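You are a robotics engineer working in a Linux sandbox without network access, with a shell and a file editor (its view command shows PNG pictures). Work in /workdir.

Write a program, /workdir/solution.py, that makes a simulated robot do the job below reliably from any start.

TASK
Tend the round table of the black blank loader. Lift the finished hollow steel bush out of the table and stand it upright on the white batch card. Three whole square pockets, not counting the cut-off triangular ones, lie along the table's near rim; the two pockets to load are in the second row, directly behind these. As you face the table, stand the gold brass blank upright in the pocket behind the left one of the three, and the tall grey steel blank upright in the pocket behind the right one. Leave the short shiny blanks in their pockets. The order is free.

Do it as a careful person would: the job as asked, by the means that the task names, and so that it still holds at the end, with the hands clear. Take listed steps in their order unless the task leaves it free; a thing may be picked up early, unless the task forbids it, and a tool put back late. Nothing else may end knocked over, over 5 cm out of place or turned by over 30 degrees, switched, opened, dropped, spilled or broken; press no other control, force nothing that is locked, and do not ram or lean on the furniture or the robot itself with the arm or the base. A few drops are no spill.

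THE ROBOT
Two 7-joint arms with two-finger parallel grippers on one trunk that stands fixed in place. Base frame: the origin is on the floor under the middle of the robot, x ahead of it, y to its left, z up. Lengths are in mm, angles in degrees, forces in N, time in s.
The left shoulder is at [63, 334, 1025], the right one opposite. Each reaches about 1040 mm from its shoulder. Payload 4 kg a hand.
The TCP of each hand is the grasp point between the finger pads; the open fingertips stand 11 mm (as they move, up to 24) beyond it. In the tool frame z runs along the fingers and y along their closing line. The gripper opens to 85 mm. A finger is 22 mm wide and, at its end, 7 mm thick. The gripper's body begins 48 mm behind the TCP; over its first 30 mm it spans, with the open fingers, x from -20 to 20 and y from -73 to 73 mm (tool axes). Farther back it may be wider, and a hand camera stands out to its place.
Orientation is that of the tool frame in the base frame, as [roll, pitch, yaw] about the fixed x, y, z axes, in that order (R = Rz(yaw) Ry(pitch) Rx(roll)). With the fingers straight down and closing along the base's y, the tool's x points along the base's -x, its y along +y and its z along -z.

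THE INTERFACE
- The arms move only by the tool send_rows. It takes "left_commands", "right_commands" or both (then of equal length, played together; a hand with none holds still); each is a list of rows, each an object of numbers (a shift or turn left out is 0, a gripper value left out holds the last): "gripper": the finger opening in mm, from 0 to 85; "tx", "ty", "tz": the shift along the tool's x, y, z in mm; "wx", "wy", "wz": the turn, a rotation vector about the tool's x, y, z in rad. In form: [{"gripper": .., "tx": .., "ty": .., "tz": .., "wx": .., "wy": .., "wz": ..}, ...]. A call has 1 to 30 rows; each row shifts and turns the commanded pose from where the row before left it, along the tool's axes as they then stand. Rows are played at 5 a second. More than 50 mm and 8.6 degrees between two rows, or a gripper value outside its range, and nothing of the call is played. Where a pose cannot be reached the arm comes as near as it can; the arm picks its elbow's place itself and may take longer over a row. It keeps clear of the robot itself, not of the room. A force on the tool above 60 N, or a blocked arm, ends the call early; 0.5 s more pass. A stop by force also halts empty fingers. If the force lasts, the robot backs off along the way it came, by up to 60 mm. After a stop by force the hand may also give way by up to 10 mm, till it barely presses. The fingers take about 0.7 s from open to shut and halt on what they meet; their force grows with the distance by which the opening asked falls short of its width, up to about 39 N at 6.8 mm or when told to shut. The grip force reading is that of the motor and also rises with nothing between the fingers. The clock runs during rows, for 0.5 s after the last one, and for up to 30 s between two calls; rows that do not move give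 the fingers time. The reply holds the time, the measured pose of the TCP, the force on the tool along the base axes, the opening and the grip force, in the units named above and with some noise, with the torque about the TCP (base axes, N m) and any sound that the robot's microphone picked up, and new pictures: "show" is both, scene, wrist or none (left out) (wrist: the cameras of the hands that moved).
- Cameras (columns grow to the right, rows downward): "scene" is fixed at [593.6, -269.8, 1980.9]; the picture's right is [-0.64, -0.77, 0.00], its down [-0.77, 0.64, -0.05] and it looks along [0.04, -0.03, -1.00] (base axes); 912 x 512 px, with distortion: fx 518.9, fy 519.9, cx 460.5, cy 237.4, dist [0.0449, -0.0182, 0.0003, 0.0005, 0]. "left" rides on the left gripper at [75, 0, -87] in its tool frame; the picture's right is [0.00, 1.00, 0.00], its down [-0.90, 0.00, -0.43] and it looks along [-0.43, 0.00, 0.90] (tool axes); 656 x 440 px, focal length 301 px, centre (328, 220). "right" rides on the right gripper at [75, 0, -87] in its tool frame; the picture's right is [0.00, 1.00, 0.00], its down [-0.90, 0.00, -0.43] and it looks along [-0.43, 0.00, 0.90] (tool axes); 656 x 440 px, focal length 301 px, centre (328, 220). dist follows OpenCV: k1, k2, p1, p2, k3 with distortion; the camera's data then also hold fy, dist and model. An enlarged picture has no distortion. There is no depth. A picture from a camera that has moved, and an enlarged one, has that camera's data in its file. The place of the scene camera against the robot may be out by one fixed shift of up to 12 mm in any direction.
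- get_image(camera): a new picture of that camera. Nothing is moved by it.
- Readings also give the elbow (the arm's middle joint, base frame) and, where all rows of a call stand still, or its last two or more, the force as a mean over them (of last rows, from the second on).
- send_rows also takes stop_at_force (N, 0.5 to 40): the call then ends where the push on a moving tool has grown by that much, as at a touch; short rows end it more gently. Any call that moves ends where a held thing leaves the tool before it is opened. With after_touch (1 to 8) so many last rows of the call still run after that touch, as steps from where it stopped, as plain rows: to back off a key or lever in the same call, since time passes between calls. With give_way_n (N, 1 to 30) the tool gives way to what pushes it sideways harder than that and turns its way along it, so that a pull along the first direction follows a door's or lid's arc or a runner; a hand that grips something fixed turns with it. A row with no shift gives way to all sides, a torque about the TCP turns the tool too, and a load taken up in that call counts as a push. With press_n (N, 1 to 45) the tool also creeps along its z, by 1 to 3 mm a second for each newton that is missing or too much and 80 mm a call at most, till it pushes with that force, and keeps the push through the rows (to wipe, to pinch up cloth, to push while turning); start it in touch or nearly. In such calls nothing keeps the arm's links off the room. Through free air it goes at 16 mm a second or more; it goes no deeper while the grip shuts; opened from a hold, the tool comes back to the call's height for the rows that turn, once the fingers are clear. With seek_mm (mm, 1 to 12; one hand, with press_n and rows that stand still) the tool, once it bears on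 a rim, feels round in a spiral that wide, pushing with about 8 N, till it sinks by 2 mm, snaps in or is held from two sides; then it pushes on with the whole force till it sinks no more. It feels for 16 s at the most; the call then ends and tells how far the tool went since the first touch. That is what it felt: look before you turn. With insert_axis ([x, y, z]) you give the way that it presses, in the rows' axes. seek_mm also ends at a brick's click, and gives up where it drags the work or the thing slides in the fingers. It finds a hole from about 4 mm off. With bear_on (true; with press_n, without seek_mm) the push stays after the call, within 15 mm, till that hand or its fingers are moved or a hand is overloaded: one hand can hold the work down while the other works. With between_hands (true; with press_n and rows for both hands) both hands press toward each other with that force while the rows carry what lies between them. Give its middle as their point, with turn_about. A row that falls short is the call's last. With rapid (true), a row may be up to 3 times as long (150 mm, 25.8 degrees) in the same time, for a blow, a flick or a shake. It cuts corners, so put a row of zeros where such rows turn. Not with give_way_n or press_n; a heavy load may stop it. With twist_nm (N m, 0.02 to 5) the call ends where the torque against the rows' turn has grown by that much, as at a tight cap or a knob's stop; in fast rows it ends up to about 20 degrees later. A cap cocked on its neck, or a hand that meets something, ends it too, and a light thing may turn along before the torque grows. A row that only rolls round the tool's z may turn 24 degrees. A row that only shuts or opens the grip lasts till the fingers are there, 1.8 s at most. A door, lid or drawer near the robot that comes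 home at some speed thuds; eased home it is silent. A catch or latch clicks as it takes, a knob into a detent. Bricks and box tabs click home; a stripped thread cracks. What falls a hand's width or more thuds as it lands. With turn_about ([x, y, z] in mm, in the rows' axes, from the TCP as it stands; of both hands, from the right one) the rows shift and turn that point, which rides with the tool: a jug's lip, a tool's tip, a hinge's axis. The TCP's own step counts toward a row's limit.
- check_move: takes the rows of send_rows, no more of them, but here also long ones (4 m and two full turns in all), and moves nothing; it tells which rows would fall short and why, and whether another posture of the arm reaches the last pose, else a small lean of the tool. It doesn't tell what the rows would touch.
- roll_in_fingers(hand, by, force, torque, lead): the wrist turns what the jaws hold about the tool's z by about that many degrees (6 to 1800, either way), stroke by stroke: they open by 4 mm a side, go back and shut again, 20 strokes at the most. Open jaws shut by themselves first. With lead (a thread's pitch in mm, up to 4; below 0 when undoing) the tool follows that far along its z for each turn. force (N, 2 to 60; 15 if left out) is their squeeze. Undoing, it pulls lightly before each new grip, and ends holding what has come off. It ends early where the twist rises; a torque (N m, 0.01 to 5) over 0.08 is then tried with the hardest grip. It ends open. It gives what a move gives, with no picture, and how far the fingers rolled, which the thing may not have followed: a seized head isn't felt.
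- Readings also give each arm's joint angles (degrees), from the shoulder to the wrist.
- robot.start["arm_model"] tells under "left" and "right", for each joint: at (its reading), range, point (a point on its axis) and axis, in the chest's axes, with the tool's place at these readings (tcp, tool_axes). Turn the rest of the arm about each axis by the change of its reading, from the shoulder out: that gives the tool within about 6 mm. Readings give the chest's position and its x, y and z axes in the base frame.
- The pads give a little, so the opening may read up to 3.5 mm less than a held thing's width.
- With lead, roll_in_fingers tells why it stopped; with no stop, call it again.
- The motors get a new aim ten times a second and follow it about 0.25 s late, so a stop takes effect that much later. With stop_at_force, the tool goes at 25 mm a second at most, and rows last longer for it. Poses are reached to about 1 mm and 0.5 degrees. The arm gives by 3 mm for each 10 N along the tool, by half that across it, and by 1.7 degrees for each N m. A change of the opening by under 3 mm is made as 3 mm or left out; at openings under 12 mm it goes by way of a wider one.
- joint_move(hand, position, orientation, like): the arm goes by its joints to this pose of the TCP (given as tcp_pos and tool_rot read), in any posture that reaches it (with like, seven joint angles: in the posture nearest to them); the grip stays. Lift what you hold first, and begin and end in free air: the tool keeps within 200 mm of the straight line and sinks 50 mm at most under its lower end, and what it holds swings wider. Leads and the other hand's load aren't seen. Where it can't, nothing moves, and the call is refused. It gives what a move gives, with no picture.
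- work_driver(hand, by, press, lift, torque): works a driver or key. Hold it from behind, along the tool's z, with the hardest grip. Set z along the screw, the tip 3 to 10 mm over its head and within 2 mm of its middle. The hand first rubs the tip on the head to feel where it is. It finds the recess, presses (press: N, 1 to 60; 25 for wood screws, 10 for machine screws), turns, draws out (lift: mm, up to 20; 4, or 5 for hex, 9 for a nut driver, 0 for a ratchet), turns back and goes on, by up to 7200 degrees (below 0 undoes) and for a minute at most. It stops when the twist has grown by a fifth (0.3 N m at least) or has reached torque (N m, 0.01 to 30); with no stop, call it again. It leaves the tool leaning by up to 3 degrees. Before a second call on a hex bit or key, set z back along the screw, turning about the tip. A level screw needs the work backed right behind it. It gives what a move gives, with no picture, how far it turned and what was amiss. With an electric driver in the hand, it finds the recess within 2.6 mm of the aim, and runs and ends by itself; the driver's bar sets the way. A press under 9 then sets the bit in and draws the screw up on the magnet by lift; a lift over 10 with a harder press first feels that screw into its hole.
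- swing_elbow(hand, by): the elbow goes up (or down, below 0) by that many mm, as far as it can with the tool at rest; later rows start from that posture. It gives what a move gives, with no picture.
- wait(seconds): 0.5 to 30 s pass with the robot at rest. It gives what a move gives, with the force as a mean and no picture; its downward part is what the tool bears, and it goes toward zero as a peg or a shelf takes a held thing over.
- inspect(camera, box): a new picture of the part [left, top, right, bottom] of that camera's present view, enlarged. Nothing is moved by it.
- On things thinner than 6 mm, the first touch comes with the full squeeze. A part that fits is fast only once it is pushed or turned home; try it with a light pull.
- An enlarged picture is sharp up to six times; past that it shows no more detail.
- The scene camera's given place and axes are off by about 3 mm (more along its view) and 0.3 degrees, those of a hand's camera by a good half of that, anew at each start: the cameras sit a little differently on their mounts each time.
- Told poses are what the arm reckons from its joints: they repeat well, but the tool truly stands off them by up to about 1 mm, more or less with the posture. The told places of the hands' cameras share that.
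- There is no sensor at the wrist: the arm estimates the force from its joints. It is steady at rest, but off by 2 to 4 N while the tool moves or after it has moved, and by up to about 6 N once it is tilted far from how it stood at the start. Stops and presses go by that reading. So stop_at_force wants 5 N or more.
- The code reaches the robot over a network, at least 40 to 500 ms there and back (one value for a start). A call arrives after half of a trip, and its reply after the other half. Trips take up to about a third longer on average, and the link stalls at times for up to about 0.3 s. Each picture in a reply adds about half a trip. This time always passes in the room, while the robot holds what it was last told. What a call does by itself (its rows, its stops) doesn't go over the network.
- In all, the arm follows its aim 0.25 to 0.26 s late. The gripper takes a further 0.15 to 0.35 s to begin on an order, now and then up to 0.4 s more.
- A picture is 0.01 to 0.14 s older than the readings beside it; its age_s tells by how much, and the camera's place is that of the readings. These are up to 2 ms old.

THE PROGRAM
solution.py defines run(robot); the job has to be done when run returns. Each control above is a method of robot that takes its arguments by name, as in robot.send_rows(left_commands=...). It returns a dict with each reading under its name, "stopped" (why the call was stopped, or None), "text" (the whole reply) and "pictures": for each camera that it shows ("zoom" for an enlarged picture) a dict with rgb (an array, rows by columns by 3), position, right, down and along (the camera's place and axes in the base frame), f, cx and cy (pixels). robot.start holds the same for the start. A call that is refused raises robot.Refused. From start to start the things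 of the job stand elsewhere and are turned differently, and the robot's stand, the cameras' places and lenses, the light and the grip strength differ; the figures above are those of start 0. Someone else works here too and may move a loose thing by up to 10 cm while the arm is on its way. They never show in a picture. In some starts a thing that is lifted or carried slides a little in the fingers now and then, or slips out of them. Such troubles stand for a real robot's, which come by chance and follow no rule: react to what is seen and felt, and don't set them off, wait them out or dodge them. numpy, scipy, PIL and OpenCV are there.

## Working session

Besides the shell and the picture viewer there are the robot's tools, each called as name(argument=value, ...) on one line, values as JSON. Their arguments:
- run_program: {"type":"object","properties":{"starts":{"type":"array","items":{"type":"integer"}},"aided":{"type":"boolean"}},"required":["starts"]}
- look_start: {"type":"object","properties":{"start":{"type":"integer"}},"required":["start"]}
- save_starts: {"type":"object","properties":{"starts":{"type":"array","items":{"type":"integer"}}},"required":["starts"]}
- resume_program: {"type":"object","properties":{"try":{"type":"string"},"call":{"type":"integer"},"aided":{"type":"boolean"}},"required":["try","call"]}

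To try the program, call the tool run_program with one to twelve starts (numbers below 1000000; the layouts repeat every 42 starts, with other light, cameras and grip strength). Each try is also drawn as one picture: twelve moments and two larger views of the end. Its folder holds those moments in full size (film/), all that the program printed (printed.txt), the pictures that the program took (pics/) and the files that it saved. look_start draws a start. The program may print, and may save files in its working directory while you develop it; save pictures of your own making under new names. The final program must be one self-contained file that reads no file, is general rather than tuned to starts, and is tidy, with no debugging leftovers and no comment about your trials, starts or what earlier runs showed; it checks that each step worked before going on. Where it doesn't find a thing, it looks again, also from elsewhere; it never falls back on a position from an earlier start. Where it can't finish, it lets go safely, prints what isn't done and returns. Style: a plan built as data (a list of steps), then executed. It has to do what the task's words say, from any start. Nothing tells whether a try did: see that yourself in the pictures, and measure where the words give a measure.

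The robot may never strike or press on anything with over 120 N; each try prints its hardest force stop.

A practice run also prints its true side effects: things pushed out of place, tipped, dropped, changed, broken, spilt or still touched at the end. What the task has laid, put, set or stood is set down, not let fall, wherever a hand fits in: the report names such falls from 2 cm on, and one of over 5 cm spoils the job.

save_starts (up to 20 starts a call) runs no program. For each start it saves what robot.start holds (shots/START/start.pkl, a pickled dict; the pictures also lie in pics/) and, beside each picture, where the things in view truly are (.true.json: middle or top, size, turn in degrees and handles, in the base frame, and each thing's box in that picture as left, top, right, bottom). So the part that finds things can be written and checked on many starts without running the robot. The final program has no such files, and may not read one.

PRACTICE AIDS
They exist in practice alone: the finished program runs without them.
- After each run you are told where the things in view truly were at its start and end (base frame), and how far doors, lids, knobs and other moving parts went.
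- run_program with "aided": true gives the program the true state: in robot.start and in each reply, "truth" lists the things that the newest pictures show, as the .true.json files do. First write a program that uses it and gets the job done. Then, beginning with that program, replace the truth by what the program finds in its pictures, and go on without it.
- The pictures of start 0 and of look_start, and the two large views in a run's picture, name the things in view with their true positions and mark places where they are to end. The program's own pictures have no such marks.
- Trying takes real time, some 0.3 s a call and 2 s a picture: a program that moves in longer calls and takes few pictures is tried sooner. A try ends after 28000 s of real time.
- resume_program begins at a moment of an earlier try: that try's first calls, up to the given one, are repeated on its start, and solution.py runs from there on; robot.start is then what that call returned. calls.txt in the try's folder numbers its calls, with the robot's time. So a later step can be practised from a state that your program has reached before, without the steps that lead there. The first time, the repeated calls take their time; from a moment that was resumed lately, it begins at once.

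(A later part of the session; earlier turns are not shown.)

```bash
cd /workdir && cat src/4_job.py src/9_dev.py; cat mk.sh ed.py
```

```text
# ---------------------------------------------------------------- the robot

class Trouble(Exception):
    """An attempt went wrong; looking again and trying anew may help."""


class Hopeless(Trouble):
    """Another attempt at the same step would end the same way."""


# Poses in free air with their joint angles, for each arm with its wrist bent down or up.
POSTURES = {
    ("left", "down"): (tool_pose((400, 480, 1200), 0, 45), (35, -22, 0, 110, 30, 50, 0)),
    ("left", "up"): (tool_pose((600, 400, 1020), 10, 60), (0, 14, 0, 130, 0, -28, 0)),
    ("right", "down"): (tool_pose((420, -360, 1200), 0, 50), (-10, -26, 0, 117, 0, 39, 0)),
    ("right", "up"): (tool_pose((600, -350, 1020), 0, 60), (0, 14, 0, 130, 0, -28, 0)),
}


class Arm:
    """One arm with its camera. Its poses are in the frame that from_base leads to."""

    def __init__(self, robot, side):
        self.robot, self.side = robot, side
        self.from_base = np.eye(4)
        self.wrist = None
        self.note(robot.start)

    def note(self, reply):
        self.measured = frame(reply[f"{self.side}_tcp_pos"], turn("xyz", reply[f"{self.side}_tool_rot"]))
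        self.aim = self.measured
        self.gap, self.elbow = reply[f"{self.side}_finger_gap"], reply[f"{self.side}_elbow"]
        self.joints = reply[f"{self.side}_joint angles"]

    @property
    def pose(self):
        return self.from_base @ self.measured

    @property
    def shoulder(self):
        return apply(self.from_base, SHOULDERS[self.side])

    def is_at(self, pose, distance=4.0):
        return apart(self.pose, pose, distance, 3.0) < 1

    def has_flipped(self):
        """Whether the shoulder or the wrist has gone through its straight position, toward its joints' limits."""
        return abs(self.joints[2]) > 100 or (self.joints[5] > 0) != (self.wrist == "down")

    def send(self, rows, **options):
        reply = self.robot.send_rows(**{f"{self.side}_commands": rows}, **options)
        self.note(reply)
        return reply["stopped"]

    def move(self, corners, pace, touch=None):
        """Go straight from corner to corner at pace mm a row; tell why it stopped, if it did."""
        poses = [self.aim]
        for corner in corners:
            poses += between(poses[-1], inverse(self.from_base) @ corner, pace, 7.0)
        size = 30 if touch else 10
        for first in range(0, len(poses) - 1, size):
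            batch = poses[first:first + size + 1]
            steps = [inverse(a) @ b for a, b in zip(batch, batch[1:])]
            rows = [dict(zip(("tx", "ty", "tz", "wx", "wy", "wz"),
                             np.r_[step[:3, 3], Rotation.from_matrix(step[:3, :3]).as_rotvec()].tolist()))
                    for step in steps]
            stopped = self.send(rows, **({"stop_at_force": touch} if touch else {}))
            if stopped:
                return stopped
            if not self.is_at(self.from_base @ batch[-1], 6.0):
                return "the arm fell short"
            # Rows go on from the commanded pose, which the measured one only scatters round.
            self.aim = blend(batch[-1], self.measured, 0.35)
            if not touch:
                self.raise_elbow()
        return None

    def withdraw(self, grasp):
        inside = (inverse(grasp) @ self.pose)[2, 3] + RUN_IN
        self.move([backed_off(self.pose, max(inside, 0.0)), stand_off(grasp)], 12)

    def raise_elbow(self):
        """The elbow drifts aside as the tool moves, while the planning counts on its being high."""
        wrists, forearm, _ = forearms(self.measured[None], np.array(SHOULDERS[self.side]))
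        sunk = (wrists - FOREARM * forearm)[0, 2] - self.elbow[2]
        if sunk > 30:
            with suppress(self.robot.Refused):
                self.note(self.robot.swing_elbow(hand=self.side, by=float(sunk - 5)))

    def grip(self, gap):
        if gap == 0 or abs(gap - self.gap) > 3:
            aim = self.aim
            self.send([{"gripper": float(gap)}])
            self.aim = aim

    def take_posture(self, wrist):
        pose, joints = POSTURES[self.side, wrist]
        angles = Rotation.from_matrix(pose[:3, :3]).as_euler("xyz", degrees=True)
        self.note(self.robot.joint_move(hand=self.side, position=pose[:3, 3].tolist(),
                                        orientation=angles.tolist(), like=list(joints)))
        self.wrist = wrist

    def picture(self):
        return self.robot.get_image(camera=self.side)["pictures"][self.side]

    def view(self, picture=None, hidden=()):
        """What the camera sees past the hand."""
        boxes = [apply(self.pose, lattice(*spans)) for *spans, _ in hand_boxes(self.gap)[:7]]
        return View(picture or self.picture(), self.from_base, boxes + list(hidden))


# ---------------------------------------------------------------- the job

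# A step puts a part in a place; one that only makes way for another step is void once that is done.
Step = namedtuple("Step", "part place makes_way_for", defaults=[None])
POCKETS = {"left pocket": PITCH, "right pocket": -PITCH}

# The bush has to make room for the brass blank, and on the card it would stand in that blank's way.
PLAN = [
    Step(STEEL, "right pocket"),
    Step(BUSH, "ledge", makes_way_for=Step(BRASS, "left pocket")),
    Step(BRASS, "left pocket"),
    Step(BUSH, "card"),
]

# Places to look from: hand, position, heading and lean.
LOOKOUTS = [
    ("right", (-200, 0, 160), 0, 42),
    ("left", (-270, 620, 170), -10, 42),
    ("left", (-190, 740, 120), 0, 45),
    ("left", (-285, 540, 110), -10, 28),
    ("right", (-290, 270, 110), 20, 35),
    ("right", (-280, 40, 110), 0, 28),
    ("right", (-260, -330, 140), -10, 30),
]
SEEN = 0.58             # least score of a part that counts as found
SEEN_CLOSE = 0.4        # the same from close by, where small errors of the camera weigh more
SEEN_HELD = 0.5
SEEN_CARD, SEEN_CARD_AGAIN = 0.75, 0.5
SEEN_LOADER = 0.4
ATTEMPTS = 12           # for each step
ROUNDS = 3              # through the plan

# A part in a hand: its pose in the tool frame, and how far off the hand's camera sees that pose.
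Hold = namedtuple("Hold", "arm part held camera_error")


class Job:
    def __init__(self, robot):
        self.robot = robot
        self.arms = {side: Arm(robot, side) for side in ("right", "left")}
        self.parts = {}                         # where each part was last seen
        self.missing = {STEEL, BRASS, BUSH}     # parts that have to be looked for
        self.card = None
        self.holding = None
        self.working = "right"                  # the arm that has the turn

    # ----- looking

    def find_loader(self):
        for arm in reversed(self.arms.values()):
            home = POSTURES[arm.side, "down"][0]
            arm.move([frame(home[:3, 3] - (40, 0, 0), arm.pose[:3, :3])], 40)
            arm.grip(85)
            arm.take_posture("down")
        arm = self.arms["right"]
        for shift in ((0, 0, 0), (0, -150, 40), (0, 120, 40), (60, 0, 0)):
            if any(shift):
                arm.move([frame(shift) @ POSTURES["right", "down"][0]], 40)
            score, place = find_loader(arm.view())
            if score > SEEN_LOADER:
                break
        else:
            raise Hopeless("the round table was not found")
        self.use_loader_frame(place)
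        self.travel(arm, tool_pose(*LOOKOUTS[0][1:]))
        score, place = find_loader(View(arm.picture(), np.eye(4)), place)
        if score > SEEN_LOADER * 0.6:
            self.use_loader_frame(place)

    def use_loader_frame(self, place):
        for arm in self.arms.values():
            arm.from_base = inverse(frame((place[0], place[1], POCKET_HEIGHT), turn("z", place[2])))

    def views(self):
        """Look from one place after another for as long as the card or a part is missing."""
        for side, *lookout in LOOKOUTS:
            if self.card is not None and not self.missing:
                return
            arm = self.take_turn(side, "down")
            self.travel(arm, tool_pose(*lookout))
            arm.grip(85)
            view = arm.view()
            self.note_card(view)
            yield view

    def views_round(self, point):
        """Look at a point from close by, straight on and from its sides."""
        arm = self.take_turn("left" if point[1] > POSTS[0][1] else "right", "down")
        poses = np.array([tool_pose(point + (-back, aside, 125), 0, 30)
                          for back, aside in ((80, 0), (80, -110), (80, 110), (130, -60), (130, 60), (160, 0))])
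        fit = (hand_room(poses, 85, self.parts) > 15) & np.isfinite(strain(poses, Reach(arm.side, arm.shoulder, "down")))
        for pose in poses[fit][:3]:
            self.travel(arm, pose)
            arm.grip(85)
            yield arm.view()

    def survey(self):
        """Search for the card and the missing parts."""
        earlier = []
        for view in self.views():
            ahead = view.position + view.axes[:, 2] * (view.position[2] + 50) / -view.axes[2, 2]
            for part in sorted(self.missing):
                if self.note_part(part, find_part(view, part, UPRIGHT, ahead, 330)) or part not in self.parts:
                    continue
                # The grid is full of outlines like a lying part's, so that takes a second view to confirm it.
                for score, pose in find_part(view, part, FALLEN, ahead, 330) if earlier else ():
                    if score >= SEEN and part in self.missing:
                        self.note_part(part, [match for other in earlier
                                              for match in find_part(other, part, FALLEN, middle_of(part, pose), 5)
                                              if abs(match[1][:3, 2] @ pose[:3, 2]) > 0.98])
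            earlier.append(view)

    def review(self):
        """See that each part is still where it was left; one that is not counts as missing."""
        self.missing.update(self.parts)
        for view in self.views():
            for part in sorted(self.missing & set(self.parts)):
                self.note_part(part, find_part(view, part, UPRIGHT, middle_of(part, self.parts[part]), 15))

    def note_part(self, part, matches, least=SEEN):
        """Take the best of the matches that are not some other part; tell whether it is good enough."""
        taken = [middle_of(*other) for other in self.others(part).items() if other[0] not in self.missing]
        score, pose = best_of(match for match in matches
                              if all(np.linalg.norm(middle_of(part, match[1]) - other) > 27 for other in taken))
        if score >= least:
            self.parts[part] = pose
            self.missing.discard(part)
        return score >= least

    def note_card(self, view):
        """Near its last place the card counts even when the hand hides some of it."""
        score, pose = find_card(view)
        if score >= SEEN_CARD or (score >= SEEN_CARD_AGAIN and self.card is not None
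                                  and np.linalg.norm((pose - self.card)[:3, 3]) < 115):
            self.card = pose

    def look_again(self, view, part, least=SEEN):
        """Update where a part is, and with it any other that shows up away from its last place."""
        for other, pose in self.others(part).items():
            if not has_fallen(pose) and not over_table(pose):
                self.note_part(other, find_part(view, other, UPRIGHT[:1], pose[:3, 3], 115), SEEN + 0.1)
        near = middle_of(part, self.parts[part])
        in_place = find_part(view, part, FALLEN if has_fallen(self.parts[part]) else UPRIGHT, near, 15)
        if not (self.note_part(part, in_place) or self.note_part(part, find_part(view, part, UPRIGHT, near, 130))
                or self.note_part(part, in_place, least)):
            self.missing.add(part)
            raise Trouble(f"the {part.name} is not where it was")

    def others(self, part):
        return {other: pose for other, pose in self.parts.items() if other != part}

    # ----- moving with an empty hand

    def travel(self, arm, pose):
        for _ in range(3):
            if arm.is_at(pose) or not arm.move(free_way(arm.pose, pose, arm.gap, arm.shoulder, self.parts), 30):
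                return
        arm.wrist = None
        raise Trouble(f"the {arm.side} arm did not get where it was sent")

    def park(self, arm):
        home = arm.from_base @ POSTURES[arm.side, "down"][0]
        if arm.wrist == "down" and arm.is_at(home):
            return
        for axes in (home[:3, :3], None, home[:3, :3], None):
            goal = frame(home[:3, 3], arm.pose[:3, :3] if axes is None else axes)
            arm.move(free_way(arm.pose, goal, arm.gap, arm.shoulder, self.parts), 30)
            if np.linalg.norm((arm.pose - home)[:3, 3]) < 120:
                arm.take_posture("down")
                return
        raise Trouble(f"the {arm.side} arm did not get home")

    def take_turn(self, side, wrist):
        """Only one arm works at a time; the other waits at home. The wrist changes its bend in free air."""
        for arm in sorted(self.arms.values(), key=lambda arm: arm.side == side):
            if arm.side != side or arm.wrist != wrist:
                self.park(arm)
        if self.arms[side].wrist != wrist:
            self.arms[side].take_posture(wrist)
        self.working = side
        return self.arms[side]

    def reach_out(self, reach, pose):
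        """Bring a hand to a pose; if the arm flips on the way, once more from home."""
        for _ in range(2):
            arm = self.take_turn(reach.side, reach.wrist)
            self.travel(arm, pose)
            if not arm.has_flipped():
                break
            arm.wrist = None
        return arm

    # ----- where parts go

    def free_spots(self, part, near):
        """Places on the lane that are clear of the card and of other parts, the nearest first."""
        spots = [np.array([LANE, y, LEDGE_TOP]) for y in np.arange(-300.0, LEDGE_LEFT - 70, 25)]
        spots = [spot for spot in spots if off_card(self.card, spot) > part.flange + 12
                 and abs(spot[1] - POSTS[0][1]) > 70
                 and all(np.linalg.norm(spot - middle_of(*other)) > 95 for other in self.others(part).items())]
        return [frame(spot) for spot in sorted(spots, key=lambda spot: abs(spot[1] - near))]

    def goals(self, step):
        if step.place in POCKETS:
            return [table_pose(0, POCKETS[step.place], 0)]
        if step.place == "card":
            return [frame(self.card[:3, 3] - (shift, 0, 0)) for shift in (0, 10)]
        return self.free_spots(step.part, -25)[:3]

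    def holds(self, step):
        if step.makes_way_for and self.holds(step.makes_way_for):
            return True
        pose = self.parts.get(step.part)
        if pose is None or step.part in self.missing or has_fallen(pose):
            return False
        if step.place in POCKETS:
            return in_pocket(pose) and off_pocket(POCKETS[step.place], pose[:3, 3]) < 0
        if step.place == "card":
< truncated lines 330-336 >
...KETS[step.place], middle_of(*other)) < 10 for other in self.others(step.part).items()))

    def can_stand(self, part, pose):
        """Whether a held part can go straight down onto the ledge."""
        column = np.linspace((*pose[:2, 3], LEDGE_TOP + 30), middle_of(part, pose) + (0, 0, 15), 5)
        return (not has_fallen(pose) and pose[0, 3] > LEDGE_FRONT + part.flange
                and room_at(column, self.others(part)).min() > part.flange)

    def choose(self, step):
        """The transfer for a step; failing that, one that brings the part to a better place."""
        part, start = step.part, self.parts[step.part]
        goals = [] if has_fallen(start) else self.goals(step)
        goals += self.free_spots(part, start[1, 3] - (0 if has_fallen(start) else 100))[:12:2]
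        for goal in goals:
            transfers = [plan_transfer(part, start, goal, arm.shoulder, arm.side, self.others(part), self.card)
                         for arm in self.arms.values()]
            if any(transfers):
                return min(filter(None, transfers), key=lambda plan: plan.cost + 3 * (plan.reach.side != self.working))
        self.missing.add(part)
        raise Trouble(f"no hand has a clear way with the {part.name}")

    # ----- handling

    def approach(self, step):
        """Bring open fingers round the part. It is looked at all the way, since it may be moved."""
        part = step.part
        for _ in range(6):
            transfer = self.choose(step)
            planned = middle_of(part, self.parts[part])
            grasp = transfer.stages[0].poses[0] @ inverse(transfer.held)
            arm = self.reach_out(transfer.reach, stand_off(grasp))
            arm.grip(opening(part))
            for back, pace, touch in ((RUN_IN, 13, None), (0, 5, 12), (None, None, None)):
                try:
                    self.look_again(arm.view(), part, SEEN if back == RUN_IN else SEEN_CLOSE)
                    shift = middle_of(part, self.parts[part]) - planned
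                    if np.linalg.norm(shift) > 7:
                        break
                    if back is None:
                        return arm, transfer
                    stopped = arm.move([frame(shift) @ backed_off(grasp, back)], pace, touch)
                    if stopped:
                        raise Trouble(f"on the way to the {part.name}: {stopped}")
                except Trouble:
                    arm.withdraw(grasp)
                    raise
            arm.withdraw(grasp)
        raise Trouble(f"the {part.name} does not stay in place")

    def close_on(self, arm, part, transfer):
        arm.grip(0)
        score, seen = find_held(View(arm.picture(), inverse(arm.measured)), part, transfer.held, can_swing=False)
        if abs(arm.gap - 2 * part.radius) > 4 or score < SEEN_HELD:
            self.release(arm, part)
            raise Trouble(f"the fingers did not close on the {part.name}")
        # The part still rests and the fingers centre it, so it can be off one way only; the rest is the camera's error.
        free = (0, 0, 1) if has_fallen(self.parts[part]) else (1, 0, 0)
        held = transfer.held @ frame((inverse(transfer.held) @ seen)[:3, 3] * free)
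        self.holding = Hold(arm, part, held, seen @ inverse(held))

    def check_hold(self, picture):
        """Update how the part sits in the fingers; tell whether it has shifted."""
        arm, part, held, camera_error = self.holding
        if arm.gap < 2 * part.radius - 6:
            self.lose()
        score, seen = find_held(View(picture, inverse(arm.measured)), part, camera_error @ held)
        now = inverse(camera_error) @ seen
        if score < SEEN_HELD or apart(held, now, 3.0, 3.0) < 1:
            return False
        self.holding = self.holding._replace(held=now)
        return True

    def lose(self):
        arm, part = self.holding[:2]
        self.holding = None
        self.missing.add(part)
        arm.grip(opening(part))
        arm.move([frame((0, 0, 70)) @ arm.pose], 15)
        raise Trouble(f"the {part.name} slipped out of the fingers")

    def carry(self, step, transfer):
        """Follow the stages and tell where to set the part down: at once, for a new grip, if it slides over the ledge.

        The way is planned anew when the part shifts elsewhere, the hand is stopped or the card is moved.
        """
        arm, part, first_held, _ = self.holding
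        _, *stages, last = transfer.stages
        stops = 0
        for _ in range(120):
            goal = last.poses[0]
            if not stages:
                return goal
            stage = stages.pop(0)
            stopped = arm.move([pose @ inverse(self.holding.held) for pose in stage.poses], stage.pace, stage.touch)
            picture = arm.picture()
            goals = [goal] if self.check_hold(picture) or stopped else []
            here = arm.pose @ self.holding.held
            if apart(first_held, self.holding.held, 7, 8) > 1 and self.can_stand(part, here):
                return righted(here, LEDGE_TOP)
            stops += bool(stopped)
            if stops > 6:
                break
            if step.place == "card" and off_card(self.card, goal[:3, 3]) < 0 and off_card(self.card, here[:3, 3]) < 110:
                box = lattice(*[(-part.flange, part.flange)] * 2, (0, part.height))
                self.note_card(arm.view(picture, [apply(here, box)]))
                if off_card(self.card, goal[:3, 3]) > -part.flange - 5:
                    goals = self.goals(step)
            if goals:
                _, *stages, last = self.replan(goals + self.free_spots(part, here[1, 3])[:4], transfer.reach).stages
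        arm.wrist = None
        raise Trouble(f"the {part.name} did not get to its place")

    def replan(self, goals, reach):
        arm, part, held, _ = self.holding
        here, others = arm.pose @ held, self.others(part)
        start = standing(here[:3, 3], here[:3, 2])
        for goal in goals:
            goal = standing(goal[:3, 3], goal[:3, 2])
            stages = way(part, start, goal, others, self.card)
            transfer = choose_spins(part, held, start, stages, goal, reach, others, arm.pose)
            if transfer:
                return transfer
        raise Trouble(f"there is no clear way on with the {part.name}")

    def set_down(self, goal):
        """Lower the part until it bears on its place."""
        arm, part = self.holding[:2]
        depth = 7.0
        for _ in range(8):
            touched = arm.move([goal @ frame((0, 0, -depth)) @ inverse(self.holding.held)], 3, 7)
            self.check_hold(arm.picture())
            offset = inverse(goal) @ arm.pose @ self.holding.held
            if angle_between(offset[:3, 2], UP) > 5 or np.linalg.norm(offset[:2, 3]) > 6:
                arm.move([goal @ frame((0, 0, max(offset[2, 3], 0) + 6)) @ inverse(self.holding.held)], 3)
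            elif touched and offset[2, 3] < 6:
                return
            elif not touched:
                depth += 3
        raise Trouble(f"the {part.name} did not come to rest")

    def release(self, arm, part):
        arm.grip(opening(part))
        self.holding = None
        arm.withdraw(arm.pose)

    def let_go(self):
        """Put down whatever is held, as gently as may be."""
        if self.holding is None:
            return
        arm, part, held, _ = self.holding
        for _ in range(2):
            arm.move([frame((0, 0, LEDGE_TOP - arm.pose[2, 3])) @ arm.pose], 4, 8)
        self.parts[part] = arm.pose @ held
        self.missing.add(part)
        self.release(arm, part)

    # ----- the steps

    def attempt(self, step):
        if step.part in self.missing or self.card is None:
            self.survey()
        if step.part in self.missing or self.card is None:
            raise Hopeless(f"the {step.part.name if self.card is not None else 'card'} was not found")
        if self.holds(step):
            return
        if self.is_blocked(step):
            raise Hopeless("the pocket was not seen to be free")
        arm, transfer = self.approach(step)
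        self.close_on(arm, step.part, transfer)
        goal = self.carry(step, transfer)
        self.set_down(goal)
        self.parts[step.part] = goal
        self.release(arm, step.part)
        view = arm.view()
        self.note_card(view)
        self.look_again(view, step.part)

    def do(self, step):
        for _ in range(ATTEMPTS):
            if self.holds(step):
                return
            try:
                self.attempt(step)
            except (Trouble, self.robot.Refused) as trouble:
                print(f"{step.part.name} to the {step.place}: {trouble}")
                self.let_go()
                if isinstance(trouble, Hopeless):
                    return

    def execute(self, plan):
        self.find_loader()
        for _ in range(ROUNDS):
            for step in plan:
                self.do(step)
            self.review()
            if all(self.holds(step) for step in plan):
                return

    def stand_clear(self):
        with suppress(Trouble, self.robot.Refused):
            self.let_go()
        for arm in self.arms.values():
            with suppress(Trouble, self.robot.Refused):
                self.park(arm)


def run(robot):
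    job = Job(robot)
    try:
        job.execute(PLAN)
    except (Trouble, robot.Refused) as trouble:
        print(f"Giving up: {trouble}")
    job.stand_clear()
    for step in PLAN:
        if not step.makes_way_for and not job.holds(step):
            print(f"Not done: {step.part.name} to the {step.place}")


# ======== development logger
import pickle as _pk, time as _tm, traceback as _tb
_f=open('log.txt','w'); _S={'t':0,'truth':{},'n':0,'O':None,'job':None}
np.set_printoptions(suppress=True,precision=1,linewidth=200)
def _log(*a): _f.write('%6.1f '%_S['t']+' '.join(str(x) for x in a)+'\n'); _f.flush()
_print=print
def print(*a):
    _log('PRINT',*a)
    if 'Not done' in a[0] or 'Giving' in a[0]: _print(a[0][:70])
_N={'steel blank':'steel blank','brass blank':'brass blank','bush':'turned bush'}
class _Rob:
    def __init__(s,r):
        s.r=r; s.start=r.start; s.Refused=r.Refused; s.k=0; s.upd(r.start)
    def upd(s,rep):
        _S['t']=rep.get('time',_S['t'])
        for x in rep.get('truth') or []:
            o=_S['truth'].get(x['name']); j=_S['job']
            if x['name']=='first loading pocket': _S['O']=np.array(x['top'])-[0,92,0]
            if o and 'centre' in x and 'short' not in x['name'] and np.linalg.norm(np.subtract(o['centre'],x['centre']))>3.5 and not(j and j.holding and _N[j.holding[1].name]==x['name']):
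                _log('MOVED',x['name'],o['centre']-_S['O'],x['centre']-_S['O'],x['tilt'],x['yaw'])
            _S['truth'][x['name']]=x
    def __getattr__(s,n):
        def f(**k):
            s.k+=1; rep=getattr(s.r,n)(**k); s.upd(rep); j=_S['job']
            for c in (rep.get('pictures') or {}).values():
                a=j.arms.get(k.get('camera'))
                d=dict(c); d['rgb']=cv2.imencode('.png',c['rgb'])[1]; d['truth']=dict(_S['truth']); d['O']=_S['O']
                if a: d.update(tool=a.measured,gap=a.gap,side=a.side,from_base=a.from_base,hold=j.holding and (j.holding[1].name,j.holding[2],j.holding[3]))
                _pk.dump(d,open('q%03d.pkl'%_S['n'],'wb')); _S['n']+=1
            if n in('send_rows','joint_move','swing_elbow'):
                h=k.get('hand') or ('left' if 'left_commands' in k else 'right'); a=j.arms[h]
                T=frame(rep[h+'_tcp_pos'],turn('xyz',rep[h+'_tool_rot'])); P=a.from_base@T; z=P[:3,2]; ex=''
                if j.holding and _N[j.holding[1].name] in _S['truth']:
                    x=_S['truth'][_N[j.holding[1].name]]; H=T@j.holding[2]
                    ex='HELDERR %s tilt %d/%.0f'%(apply(inverse(H),x['centre'])-[0,0,j.holding[1].height/2],x['tilt'],angle_between(H[:3,2],UP))
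                _log('#%d'%s.k,h[0],n[:4],len(k.get(h+'_commands',[])),P[:3,3],'az %.0f ln %.0f'%(np.degrees(np.arctan2(z[1],z[0])),angle_between(z,-UP)),'g',rep[h+'_finger_gap'],'F',np.array(rep[h+'_wrist_force']),'q',np.round(rep[h+'_joint angles']).astype(int),'el',np.round(np.subtract(rep[h+'_elbow'],SHOULDERS[h])).astype(int),ex,('STOP '+rep['stopped'][30:70]) if rep['stopped'] else '',rep.get('heard',''))
            return rep
        return f
def _wrap(name,fmt):
    g=globals()[name]
    def w(*a,**k):
        t=_tm.process_time(); r=g(*a,**k); _log('   ',name,'pic',_S['n']-1,fmt(r,*a),'(%.1fs)'%(_tm.process_time()-t)); return r
    globals()[name]=w
def _err(name,p):
    x=_S['truth'].get(name)
    return '' if x is None else 'err %s'%(apply(inverse(_S['job'].arms['right'].from_base),p)-x['centre'])
def _fp(r,v,p,rests,near,reach):
    r=best_of(r)
    return '%s%s r%d %.2f '%(p.name,' LY' if rests[0].lying else '',reach,r[0])+('' if r[1] is None else '%s ax %s %s'%(middle_of(p,r[1]),r[1][:3,2],_err(_N[p.name],middle_of(p,r[1]))))
_wrap('find_part',_fp)
_wrap('find_card',lambda r,*a:'%.2f '%r[0]+('' if r[1] is None else '%s %s'%(r[1][:2,3],_err('batch card',r[1][:3,3]))))
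_wrap('find_loader',lambda r,*a:'%.2f %s %s'%(r[0],r[1],_S['O']))
_wrap('find_held',lambda r,v,p,h,*a:'%.2f d %s ang %.1f'%(r[0],apply(inverse(h),middle_of(p,r[1]))-[0,0,p.height/2],angle_between(h[:3,2],r[1][:3,2])))
_wrap('plan_transfer',lambda r,p,s,g,sh,side,*a:'%s %s->%s '%(side,s[:3,3],g[:3,3])+('None' if r is None else 'cost %.1f lean %.0f tcp %s'%(r.cost,angle_between(r.held[:3,2],-UP),inverse(r.held)[:3,3])))
_mv=Arm.move
def _m(s,*a,**k):
    r=_mv(s,*a,**k)
    if r=='the arm fell short': _log('FORCED fell short')
    return r
Arm.move=_m
_hf=Arm.has_flipped
def _h(s):
    r=_hf(s)
    if r: _log('FORCED flipped',s.joints)
    return r
Arm.has_flipped=_h
_ch=Job.choose
def _c(s,st):
    r=_ch(s,st); _log('CHOSE',st.part.name,r.reach.side,r.reach.wrist,r.stages[0].poses[0][:3,3],r.stages[-1].poses[0][:3,3],'%.1f'%r.cost); return r
Job.choose=_c
_init=Job.__init__
def _i(s,r): _S['job']=s; _init(s,r)
Job.__init__=_i
_run=run
def run(robot):
    try: _run(_Rob(robot))
    except Exception: _log('CRASH',_tb.format_exc()); raise
    if _S['O'] is not None:
        for n in ('steel blank','brass blank'): _log('END',n,on_table(_S['truth'][n]['centre']-_S['O']),_S['truth'][n]['tilt'])
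        _log('END bush',np.subtract(_S['truth']['turned bush']['centre'],_S['truth']['batch card']['centre']),_S['truth']['turned bush']['tilt'])
cd /workdir; cat src/[1-4]*.py > sol.py; if [ "$1" = final ]; then cp sol.py solution.py; else cat sol.py src/9_dev.py $1 > solution.py; fi
def sub(f,old,new,count=1):
    p='src/'+f; s=open(p).read()
    assert s.count(old)>=1,(f,old)
    assert count!=1 or s.count(old)==1,('multi',f,old)
    open(p,'w').write(s.replace(old,new))
def span(f,a,b,new):
    p='src/'+f; s=open(p).read(); i=s.index(a); j=s.index(b,i) if b else len(s)
    open(p,'w').write(s[:i]+new+s[j:])
H,V,P,J,D='1_head.py','2_vision.py','3_plan.py','4_job.py','9_dev.py'
```

```bash
cd /workdir && sed -n 322,345p src/4_job.py; cat f1.py f2.py d1.py ds.py w4.py lg.py; cat u.py
```

```text
        if step.makes_way_for and self.holds(step.makes_way_for):
            return True
        pose = self.parts.get(step.part)
        if pose is None or step.part in self.missing or has_fallen(pose):
            return False
        if step.place in POCKETS:
            return in_pocket(pose) and off_pocket(POCKETS[step.place], pose[:3, 3]) < 0
        if step.place == "card":
            return self.card is not None and off_card(self.card, pose[:3, 3]) < -step.part.flange
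        return not over_table(pose) and pose[1, 3] < 30

    def is_blocked(self, step):
        """Whether another part is in the step's pocket, or may be: the bush starts in the table."""
        return step.place in POCKETS and (BUSH not in self.parts or any(
            off_pocket(POCKETS[step.place], middle_of(*other)) < 10 for other in self.others(step.part).items()))

    def can_stand(self, part, pose):
        """Whether a held part can go straight down onto the ledge."""
        column = np.linspace((*pose[:2, 3], LEDGE_TOP + 30), middle_of(part, pose) + (0, 0, 15), 5)
        return (not has_fallen(pose) and pose[0, 3] > LEDGE_FRONT + part.flange
                and room_at(column, self.others(part)).min() > part.flange)

    def choose(self, step):
        """The transfer for a step; failing that, one that brings the part to a better place."""
import sys,time,json,numpy as np
from sol import *
import u
def layout(s):
    st,t=u.start(s); O=np.array(t['first loading pocket']['top'])-[0,92,0]
    P={p:frame(np.array(t[n]['centre'])-O-[0,0,p.height/2]) for p,n in((STEEL,'steel blank'),(BRASS,'brass blank')) if n in t}
    c=t['batch card']; card=frame((*(np.array(c['centre'])-O)[:2],-94),turn('z',c['yaw']))
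    return O,P,card
def best(part,start,goal,O,others,card):
    R=[plan_transfer(part,start,goal,np.array(SHOULDERS[side])-O,side,others,card) for side in('right','left')]
    return min(filter(None,R),key=lambda r:r.cost+3*(r.reach.side=='left'),default=None)
def d(r):
    if r is None: return '   NONE          '
    z=(r.stages[0].poses[0]@inverse(r.held))[:3,2]
    return '%s%s %4.1f l%2.0f a%3.0f  '%(r.reach.side[0],r.reach.wrist[0],r.cost,angle_between(r.held[:3,2],-UP),np.degrees(np.arctan2(z[1],z[0])))
if __name__=='__main__':
  for s in range(30):
    try: O,P,card=layout(s)
    except Exception as e: print(s,'x',e); continue
    if len(P)<2: print(s,'hidden'); continue
    b=table_pose(-13,93,0); sg=table_pose(0,-92,0); bg=table_pose(0,92,0); pk=frame((LANE,-25,-96))
    print(s,O[:2],int(P[STEEL][1,3]),int(P[BRASS][1,3]),d(best(STEEL,P[STEEL],sg,O,{BRASS:P[BRASS],BUSH:b},card)),d(best(BUSH,b,pk,O,{BRASS:P[BRASS],STEEL:sg},card)),
      d(best(BRASS,P[BRASS],bg,O,{BUSH:pk,STEEL:sg},card)),d(best(BUSH,pk,frame(card[:3,3]),O,{BRASS:bg,STEEL:sg},card)))
from f1 import *
from multiprocessing import Pool
def one(a):
    part,x,y,h,O=a
    m,ax=resting(part,FALLEN[0],np.array([[x,y,h]],float)); st=standing(m[0]-ax[0]*part.height/2,ax[0])
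    card=frame((-185,450,-94)); oth={BUSH:frame((LANE,-25,-96))} if part==BRASS else {}
    t=time.time()
    for gy in (y,y+50,y-50):
        r=best(part,st,frame((LANE,gy,-96)),np.array(O),oth,card)
        if r: break
    return r and '%s%s%3.0f'%(r.reach.side[0],r.reach.wrist[0],np.degrees(np.arctan2(*inverse(r.held)[[0,2],2]*[1,-1]))), time.time()-t
if __name__=='__main__':
  with Pool(2) as p:
    for part,y in((BRASS,138),(STEEL,-46),(BUSH,138)):
        print(part.name)
        for x in(-240,-220,-203,-185,-165):
            R=p.map(one,[(part,x,y,h,(757,-360,916)) for h in range(0,360 if part.bore else 180,30 if part.bore else 20)])
            print(x,' '.join('%6s'%(r[0] or '-') for r in R),'%.1fs'%max(r[1] for r in R),flush=True)

# ---- dataset of tumbled parts
import json as _js
_D={'rng':None,'arm':False,'done':set(),'n':{},'sets':[]}
_send=Arm.send
class _Drop(Exception): pass
def _s(s,rows,**o):
    j=_S['job']
    if _D['arm'] and j.holding and 'tx' in rows[0] and not o:
        rng=_D['rng']; here=s.pose@j.holding.held; part=j.holding.part
        if here[2,3]>-50:
            P=s.pose.copy()
            for i,r in enumerate(rows):
                P=P@frame((r['tx'],r['ty'],r['tz']),Rotation.from_rotvec([r['wx'],r['wy'],r['wz']]).as_matrix()); f=(P@j.holding.held)[:3,3]
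                if (f[0]>_D['x']) if part!=BUSH or not _D['out'] else (f[0]<_D['x']):
                    r['gripper']=2*part.radius+6.0; _log('FORCED drop',f); _send(s,rows); raise _Drop()
    return _send(s,rows,**o)
Arm.send=_s
_carry=Job.carry
def _cr(s,step,tr):
    if _D['rng'] is None: _D['rng']=np.random.default_rng(int(abs(s.robot.start['left_tcp_pos'][0]*10)))
    rng=_D['rng']; _D['x']=rng.choice([rng.uniform(-195,-155),rng.uniform(-150,-25)]); _D['arm']=True; _D['out']=over_table(tr.stages[0].poses[0])
    if step.part==BUSH: _D['x']+=15
    try: return _carry(s,step,tr)
    except _Drop: _D['arm']=False; s.lose()
    finally: _D['arm']=False
Job.carry=_cr
_sv=Job.survey
def _su(s):
    lost=[p for p in s.missing if p in s.parts]
    if not lost: return _sv(s)
    part=lost[0]; arm=s.take_turn('right','down'); far=[]
    for k in (0,5):
        s.travel(arm,tool_pose(*LOOKOUTS[k][1:])); arm.grip(85); v=arm.view(); far.append(_S['n']-1)
        if s.note_part(part,find_part(v,part,UPRIGHT,np.array([-120,0,-50.]),330)): return
    x=_S['truth'][_N[part.name]]; c=apply(arm.from_base,x['centre']); _log('FORCED tumbled',part.name,c,x['tilt'])
    s.missing.discard(part); s.parts[part]=frame(c-(0,0,part.height/2)); _D['done'].add(part)
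    if c[2]>-120:
        lead=c+np.r_[_D['rng'].uniform(-25,25,2),0]; near=[]
        for v in s.views_round(lead): near.append(_S['n']-1)
        k=4 if c[1]>-100 else 6
        arm=s.take_turn('right','down'); s.travel(arm,tool_pose(*LOOKOUTS[k][1:])); arm.view(); far.append(_S['n']-1)
        _D['sets'].append(dict(part=part.name,far=far,near=near,lead=lead.tolist())); _js.dump(_D['sets'],open('sets.json','w'))
    raise Hopeless('tumbled')
Job.survey=_su
Job.is_blocked=lambda s,st: False
ATTEMPTS=5
def _ex(s,plan):
    s.find_loader()
    for step in plan[:3]: s.do(step)
Job.execute=_ex
from th import *
import json,os
np.set_printoptions(suppress=True,precision=1,linewidth=200)
N={'steel blank':'steel blank','brass blank':'brass blank','bush':'turned bush'}
def sets():
    out=[]
    for d in sorted(glob.glob('runs/011_*')):
        if not os.path.exists(d+'/sets.json'): continue
        for s in json.load(open(d+'/sets.json')):
            s['d']=d; s['P']=PT[s['part']]; out.append(s)
    return out
def view(d,i):
    c=Q(d,i); T=c['from_base']@c['tool']
    v=S.View(c,c['from_base'],[S.apply(T,S.lattice(*sp)) for *sp,_ in S.hand_boxes(c['gap'])[:7]]); v.c=c; return v
def truth(v,P):
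    x=v.c['truth'][N[P.name]]; return S.apply(v.c['from_base'],x['centre']),x['tilt']
def crop(v,p,r=70,k=2):
    u=np.rint(v.project(p)[0]).astype(int); im=cv2.copyMakeBorder(gam(v.c['rgb'],.7),400,400,400,400,0)
    u=np.clip(u,-300,[950,740])
    return np.ascontiguousarray(cv2.resize(im[u[1]-r+400:u[1]+r+400,u[0]-r+400:u[0]+r+400],None,fx=k,fy=k,interpolation=cv2.INTER_CUBIC)),(u[0]-r,u[1]-r)
if __name__=='__main__':
    ims=[]
    for n,s in enumerate(sets()):
        for i in (s['near']+s['far'])[:3]:
            v=view(s['d'],i); c,t=truth(v,s['P']); im=crop(v,c,70,1.5)[0]; cv2.putText(im,'%d %d t%d'%(n,i,t),(3,14),0,.5,(255,255,0),1); ims.append(im)
        print(n,s['d'],s['part'],c,t,s['near'],s['far'])
    save('v/a.png',grid(ims,9))
from ds import *
import time
from sol import *
def one(a):
    n,s=a; P=s['P']; vs=[view(s['d'],i) for i in s['near']]; c,t=truth(vs[0],P); o=f'{n} {P.name} {c} {t} '
    t0=time.time(); R=sorted(find_tumbled(vs,P,np.array(s['lead']),85),key=lambda r:-r[0]); val,pose=R[0]
    oth=[r[0] for r in R if np.linalg.norm(middle_of(P,r[1])-c)>25]
    o+=f'{time.time()-t0:.0f}s {val:.2f} err {middle_of(P,pose)-c} tilt {angle_between(pose[:3,2],UP):.0f} other {max(oth,default=0):.2f} single '+' '.join('%.2f'%fit_tumbled([v],P,'pocket' if over_table(pose) else 'ledge',middle_of(P,pose),pose[:3,2])[0] for v in vs)
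    return o,(P.name,pose,vs[0].c['from_base'],vs[0].c['truth'])
if __name__=='__main__':
    from multiprocessing import Pool
    out=[]
    for r,x in Pool(2).imap(one,list(enumerate(sets()))): print(r,flush=True); out.append(x)
    pickle.dump(out,open('v/tumbled.pkl','wb'))
import sys,re,numpy as np
def nums(s): return np.array([float(x) for x in s.split()])
for d in sys.argv[1:]:
    L=open(d+'/log.txt').read().split('\n'); print('==',d); prev=''; Q=[]; sw=0; minp=[]; 
    for k,l in enumerate(L):
        t=l[:7]
        m=re.search(r'#(\d+) (\w) (\w+) (\d+) (\[.*?\]) (az \S+ ln \S+) g (\S+) F (\[.*?\]) q \[(.*?)\]',l)
        if m:
            prev=l; pm=m; Q.append(nums(m.group(9))) if int(m.group(1))>4 else 0; sw+=m.group(3)=='swin'
            z=nums(m.group(5)[1:-1]); F=nums(m.group(8)[1:-1])
            if ('STOP' in l and 'force on the tool changed' not in l) or np.linalg.norm(F)>14: print(t,'#'+m.group(1),m.group(5),m.group(6),'F',m.group(8),l[l.find('STOP'):][:40] if 'STOP' in l else '')
        elif 'find_held' in l and 'HELDERR' in prev:
            h=re.search(r'pic (\d+) (\S+) d \[(.*)\] ang (\S+)',l)
            if np.linalg.norm(nums(h.group(3)))>5 or float(h.group(4))>3 or float(h.group(2))<.55: print(t,'held',h.group(0),'#'+pm.group(1),'at',pm.group(5),prev[prev.find('HELDERR')+8:].strip()[:36])
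        elif 'plan_tr' in l:
            pass
        elif re.search('CHOSE|PRINT|MOVED|CRASH|FORCED',l) or not re.match(r' *\d',l) and l: print(re.sub(r'(?<=\S) +',' ',l[:150]))
    Q=np.array(Q); print('   swings',sw,'qmin',Q.min(0),'qmax',Q.max(0)); print('  ',' '.join(re.sub(r' +',' ',l[11:]) for l in L if ' END ' in l))
import numpy as np, cv2, pickle, json
from PIL import Image
def proj(c,P):
    P=np.asarray(P,float); d=P-np.asarray(c['position'])
    z=d@np.asarray(c['along']); x=d@np.asarray(c['right'])/z; y=d@np.asarray(c['down'])/z
    if c.get('dist') is not None:
        k1,k2,p1,p2,k3=c['dist']; r2=x*x+y*y; g=1+k1*r2+k2*r2*r2+k3*r2**3
        x,y=x*g+2*p1*x*y+p2*(r2+2*x*x), y*g+p1*(r2+2*y*y)+2*p2*x*y
    return np.stack([c['cx']+c['f']*x,c['cy']+c.get('fy',c['f'])*y],-1)
def ray(c,uv):
    uv=np.asarray(uv,float)
    x=(uv[...,0]-c['cx'])/c['f']; y=(uv[...,1]-c['cy'])/c.get('fy',c['f'])
    if c.get('dist') is not None:
        q=cv2.undistortPoints(np.stack([x,y],-1).reshape(-1,1,2),np.eye(3),np.asarray(c['dist'],float)).reshape(uv.shape); x,y=q[...,0],q[...,1]
    d=x[...,None]*np.asarray(c['right'])+y[...,None]*np.asarray(c['down'])+np.asarray(c['along'])
    return d/np.linalg.norm(d,axis=-1,keepdims=True)
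def hit(c,uv,p0,n=(0,0,1)):
    d=ray(c,uv); o=np.asarray(c['position']); n=np.asarray(n,float)
    return o+d*(((np.asarray(p0)-o)@n)/(d@n))[...,None]
def tri(obs):
    A=np.zeros((3,3));b=np.zeros(3)
    for c,uv in obs:
        d=ray(c,uv);M=np.eye(3)-np.outer(d,d);A+=M;b+=M@c['position']
    return np.linalg.solve(A,b)
def ortho(c,o,ex,ey,W,H):
    j,i=np.meshgrid(np.arange(W),np.arange(H))
    P=np.asarray(o)+j[...,None]*np.asarray(ex)+i[...,None]*np.asarray(ey)
    m=proj(c,P).astype(np.float32)
    return cv2.remap(c['rgb'],m[...,0],m[...,1],cv2.INTER_CUBIC)
def start(s):
    st=pickle.load(open(f'shots/{s}/start.pkl','rb'))
    t={}
    for cam in('scene','left','right'):
        t.update({x['name']:x for x in json.load(open(f'shots/{s}/pics/000_{cam}.true.json'))['things']})
    return st,t
def gam(im,g=0.6): return (255*(im/255.)**g).astype(np.uint8)
def save(p,im): Image.fromarray(im).save(p)
def grid(ims,n):
    h=max(i.shape[0] for i in ims);w=max(i.shape[1] for i in ims)
    o=np.zeros((h*((len(ims)+n-1)//n),w*n,3),np.uint8)
    for k,i in enumerate(ims):
        if i.ndim==2: i=np.dstack([i]*3)
        o[h*(k//n):h*(k//n)+i.shape[0],w*(k%n):w*(k%n)+i.shape[1]]=i
    return o
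```

View /workdir/start0/pics/000_scene.png

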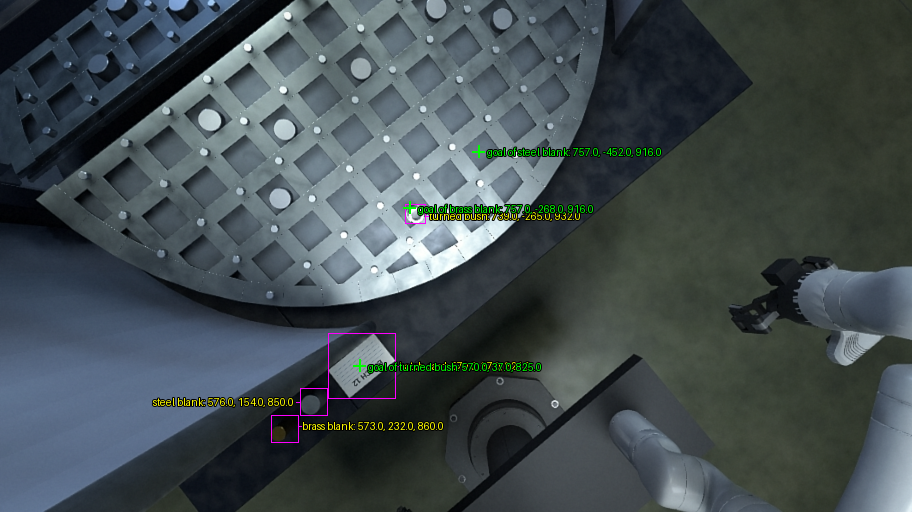

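```bash
cd /workdir && grep -l "Not done" runs/010_*/log.txt; for d in $(grep -l "Not done" runs/010_*/log.txt); do python lg.py $(dirname $d) | cut -c1-170 | head -40; done
```

```text
runs/010_start0/log.txt
runs/010_start2/log.txt
== runs/010_start0
  39.9 CHOSE steel blank right up [-182.5 513.6 -96. ] [ 0. -92. 0.] 12.3
  89.4  #53 [-209.   -40.7   34.3] az -40 ln 56 F [ 0.9 -0.5 -2.9] STOP  the held thing left the tool; the 
  93.0 PRINT steel blank to the right pocket: the steel blank slipped out of the fingers
 111.7 CHOSE steel blank right up [-203.7 -45. -96. ] [ 0. -92. 0.] 9.1
 123.0 MOVED steel blank [-204. -44. -66.] [-206. -13. -66.] 0 24.0
 124.4 MOVED steel blank [-206. -13. -66.] [-208. 30. -66.] 0 24.0
 126.3 CHOSE steel blank right up [-207.8 30.1 -96. ] [ 0. -92. 0.] 11.7
 168.4 CHOSE bush right up [-14. 93.5 -3.8] [-203. -25. -96.] 14.2
 196.3  held pic 46 0.91 d [  2.8  -0.  -10.6] ang 0.0 #122 at [-139.5  134.1   36.2] [-0.8 -0.  -8.9] tilt 15/15
 202.3  #128 [-193.8  131.8   48. ] az 43 ln 56 F [ 0.7 -2.1 -1.7] STOP  the held thing left the tool; the 
 205.5 PRINT bush to the ledge: the bush slipped out of the fingers
 368.5 CHOSE bush right down [-146.6 41.1 -2.3] [-203. 50. -96.] 14.7
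 397.5 FORCED flipped [127.6, -39.7, 130.0, 75.8, -2.8, 71.1, 107.6]
 418.2 FORCED flipped [131.5, -37.0, 138.6, 75.8, -8.8, 71.4, 112.3]
 432.1 PRINT bush to the ledge: no hand has a clear way with the bush
 596.2 CHOSE bush right down [-147. 40.6 -2.4] [-203. 50. -96.] 14.7
 624.5 FORCED flipped [137.1, -34.2, 150.7, 76.0, -17.0, 72.8, 118.5]
 644.5 FORCED flipped [129.5, -38.2, 134.3, 75.9, -5.5, 71.3, 109.6]
 657.7 PRINT bush to the ledge: no hand has a clear way with the bush
 739.9 PRINT bush to the ledge: no hand has a clear way with the bush
 899.2 PRINT bush to the ledge: the bush was not found
 899.2 CHOSE brass blank right up [-184.3 591.5 -96. ] [ 0. 92. 0.] 8.4
 971.3 MOVED turned bush [-242. 176. -78.] [-245. 171. -78.] 96 89.0
 981.6  held pic 98 0.87 d [-1.7  0.3 -5.9] ang 0.0 #309 at [-94.  122.3  43.8] [-4.8 -0.5 -4.9] tilt 15/15
1143.4 CHOSE bush right down [-146.3 40.8 -2.2] [-203. 50. -96.] 14.7
1168.2 FORCED flipped [127.0, -38.8, 130.2, 77.3, -3.3, 69.6, 107.6]
1190.0 FORCED flipped [129.0, -37.4, 135.2, 77.1, -7.3, 70.3, 110.9]
1203.8 PRINT bush to the card: the bush is not where it was
1351.8 CHOSE bush right down [-147.3 40.5 -2.5] [-203. 50. -96.] 14.8
1375.8 FORCED flipped [128.2, -39.5, 130.8, 75.3, -2.8, 71.7, 107.5]
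1396.7 FORCED flipped [132.1, -37.3, 139.0, 75.0, -8.6, 72.4, 112.2]
1410.2 PRINT bush to the card: no hand has a clear way with the bush
1484.7 PRINT bush to the card: no hand has a clear way with the bush
1635.9 CHOSE bush right down [-148.3 39.3 -2.7] [-203. 50. -96.] 15.2
1661.5 FORCED flipped [137.4, -34.9, 150.3, 74.9, -16.1, 73.9, 122.0]
1682.0 FORCED flipped [130.4, -37.6, 136.5, 75.4, -6.9, 71.8, 114.7]
1694.6 PRINT bush to the card: the bush is not where it was
1829.5 CHOSE bush right down [-147.1 40.5 -2.4] [-203. 50. -96.] 14.8
1853.7 FORCED flipped [128.1, -39.9, 130.0, 75.0, -2.1, 71.9, 107.2]
== runs/010_start2
  36.5 CHOSE steel blank right up [-182.6 503.8 -96. ] [ 0. -92. 0.] 12.1
  86.0  held pic 19 0.96 d [ -8.9   1.2 -11.9] ang 0.2 #49 at [-208.3   17.   -39.8] [-10.7   1.4 -12.6] tilt 0/0
  92.6 CHOSE steel blank right up [-209.5 19.8 -96. ] [ 0. -92. 0.] 11.3
 122.8  held pic 31 0.92 d [-12.8  -0.2  -9.9] ang 0.5 #76 at [-103.3  -48.2   49.7] [-13.7   0.8  -9.4] tilt 14/15
 141.2 CHOSE bush right up [-12.4 95. -3.3] [-203. -25. -96.] 14.5
 187.6 CHOSE brass blank right up [-188.4 626.2 -96. ] [ 0. 92. 0.] 8.6
 238.0  held pic 76 0.52 d [-23.6   0.1 -47.2] ang 0.0 #172 at [-22.7  89.2  65.7] [-25.2   0.7 -24.7] tilt 30/15
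 238.0 PRINT brass blank to the left pocket: there is no clear way on with the brass blank
 305.9 PRINT brass blank to the left pocket: the brass blank was not found
 305.9 CHOSE bush left up [-202.1 -24. -96. ] [-186.5 413.9 -94. ] 8.6
 349.6  held pic 90 0.92 d [ 11.5   0.2 -11.2] ang 1.3 #227 at [-206.7  157.7  -56.1] [ 12.8   1.6 -11.2] tilt 0/0
 356.0 CHOSE bush left up [-195.7 145.3 -96. ] [-186.5 413.9 -94. ] 5.0
 368.7  held pic 98 0.93 d [  9.1  -0.2 -13.3] ang 1.0 #244 at [-205.9  233.6  -55.3] [  9.8   1.  -12.1] tilt 0/0
 372.1 FORCED fell short
 377.3 FORCED fell short
 377.3 CHOSE bush left up [-196.1 221.4 -96. ] [-186.5 413.9 -94. ] 4.5
 471.2 CHOSE bush left up [-185.8 410.5 -96. ] [-203. -25. -96.] 8.7
 527.5 FORCED fell short
 532.7 FORCED fell short
 605.3 PRINT brass blank to the left pocket: the brass blank was not found
 605.3 CHOSE bush right up [-203.2 -27. -96. ] [-186.5 414.2 -94. ] 11.6
 644.0  held pic 151 0.93 d [-14.3  -0.2  -9.9] ang 0.5 #399 at [-207.7  238.   -55.2] [-14.4   0.2 -10.3] tilt 0/0
 650.7 CHOSE bush right up [-213.3 231.8 -96. ] [-186.5 411.6 -94. ] 7.0
 748.6 CHOSE bush left up [-188.6 407.7 -96. ] [-203. -25. -96.] 8.6
 783.1  held pic 178 0.86 d [ 0.7  0.  -7.6] ang 0.0 #479 at [-190.5  410.5  -57.1] [ 2.3  0.6 -8.2] tilt 0/0
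 789.6 CHOSE bush left up [-187.8 404.4 -96. ] [-203. -25. -96.] 8.6
 819.8 FORCED fell short
 825.1 FORCED fell short
 899.1 PRINT brass blank to the left pocket: the brass blank was not found
 899.1 CHOSE bush right up [-202.9 -26.4 -96. ] [-187.6 415.4 -94. ] 11.6
1022.9 PRINT Not done: brass blank to the left pocket
   swings 20 qmin [-157.  -51. -137.   71. -164.  -82. -133.] qmax [134.  64. 171. 142. 138.  88. 176.]
   steel blank [ -2.2 -90. 30.6] 15 brass blank [-20.6 79. 42.8] 31 bush [-1. 4. 21.] 0
```

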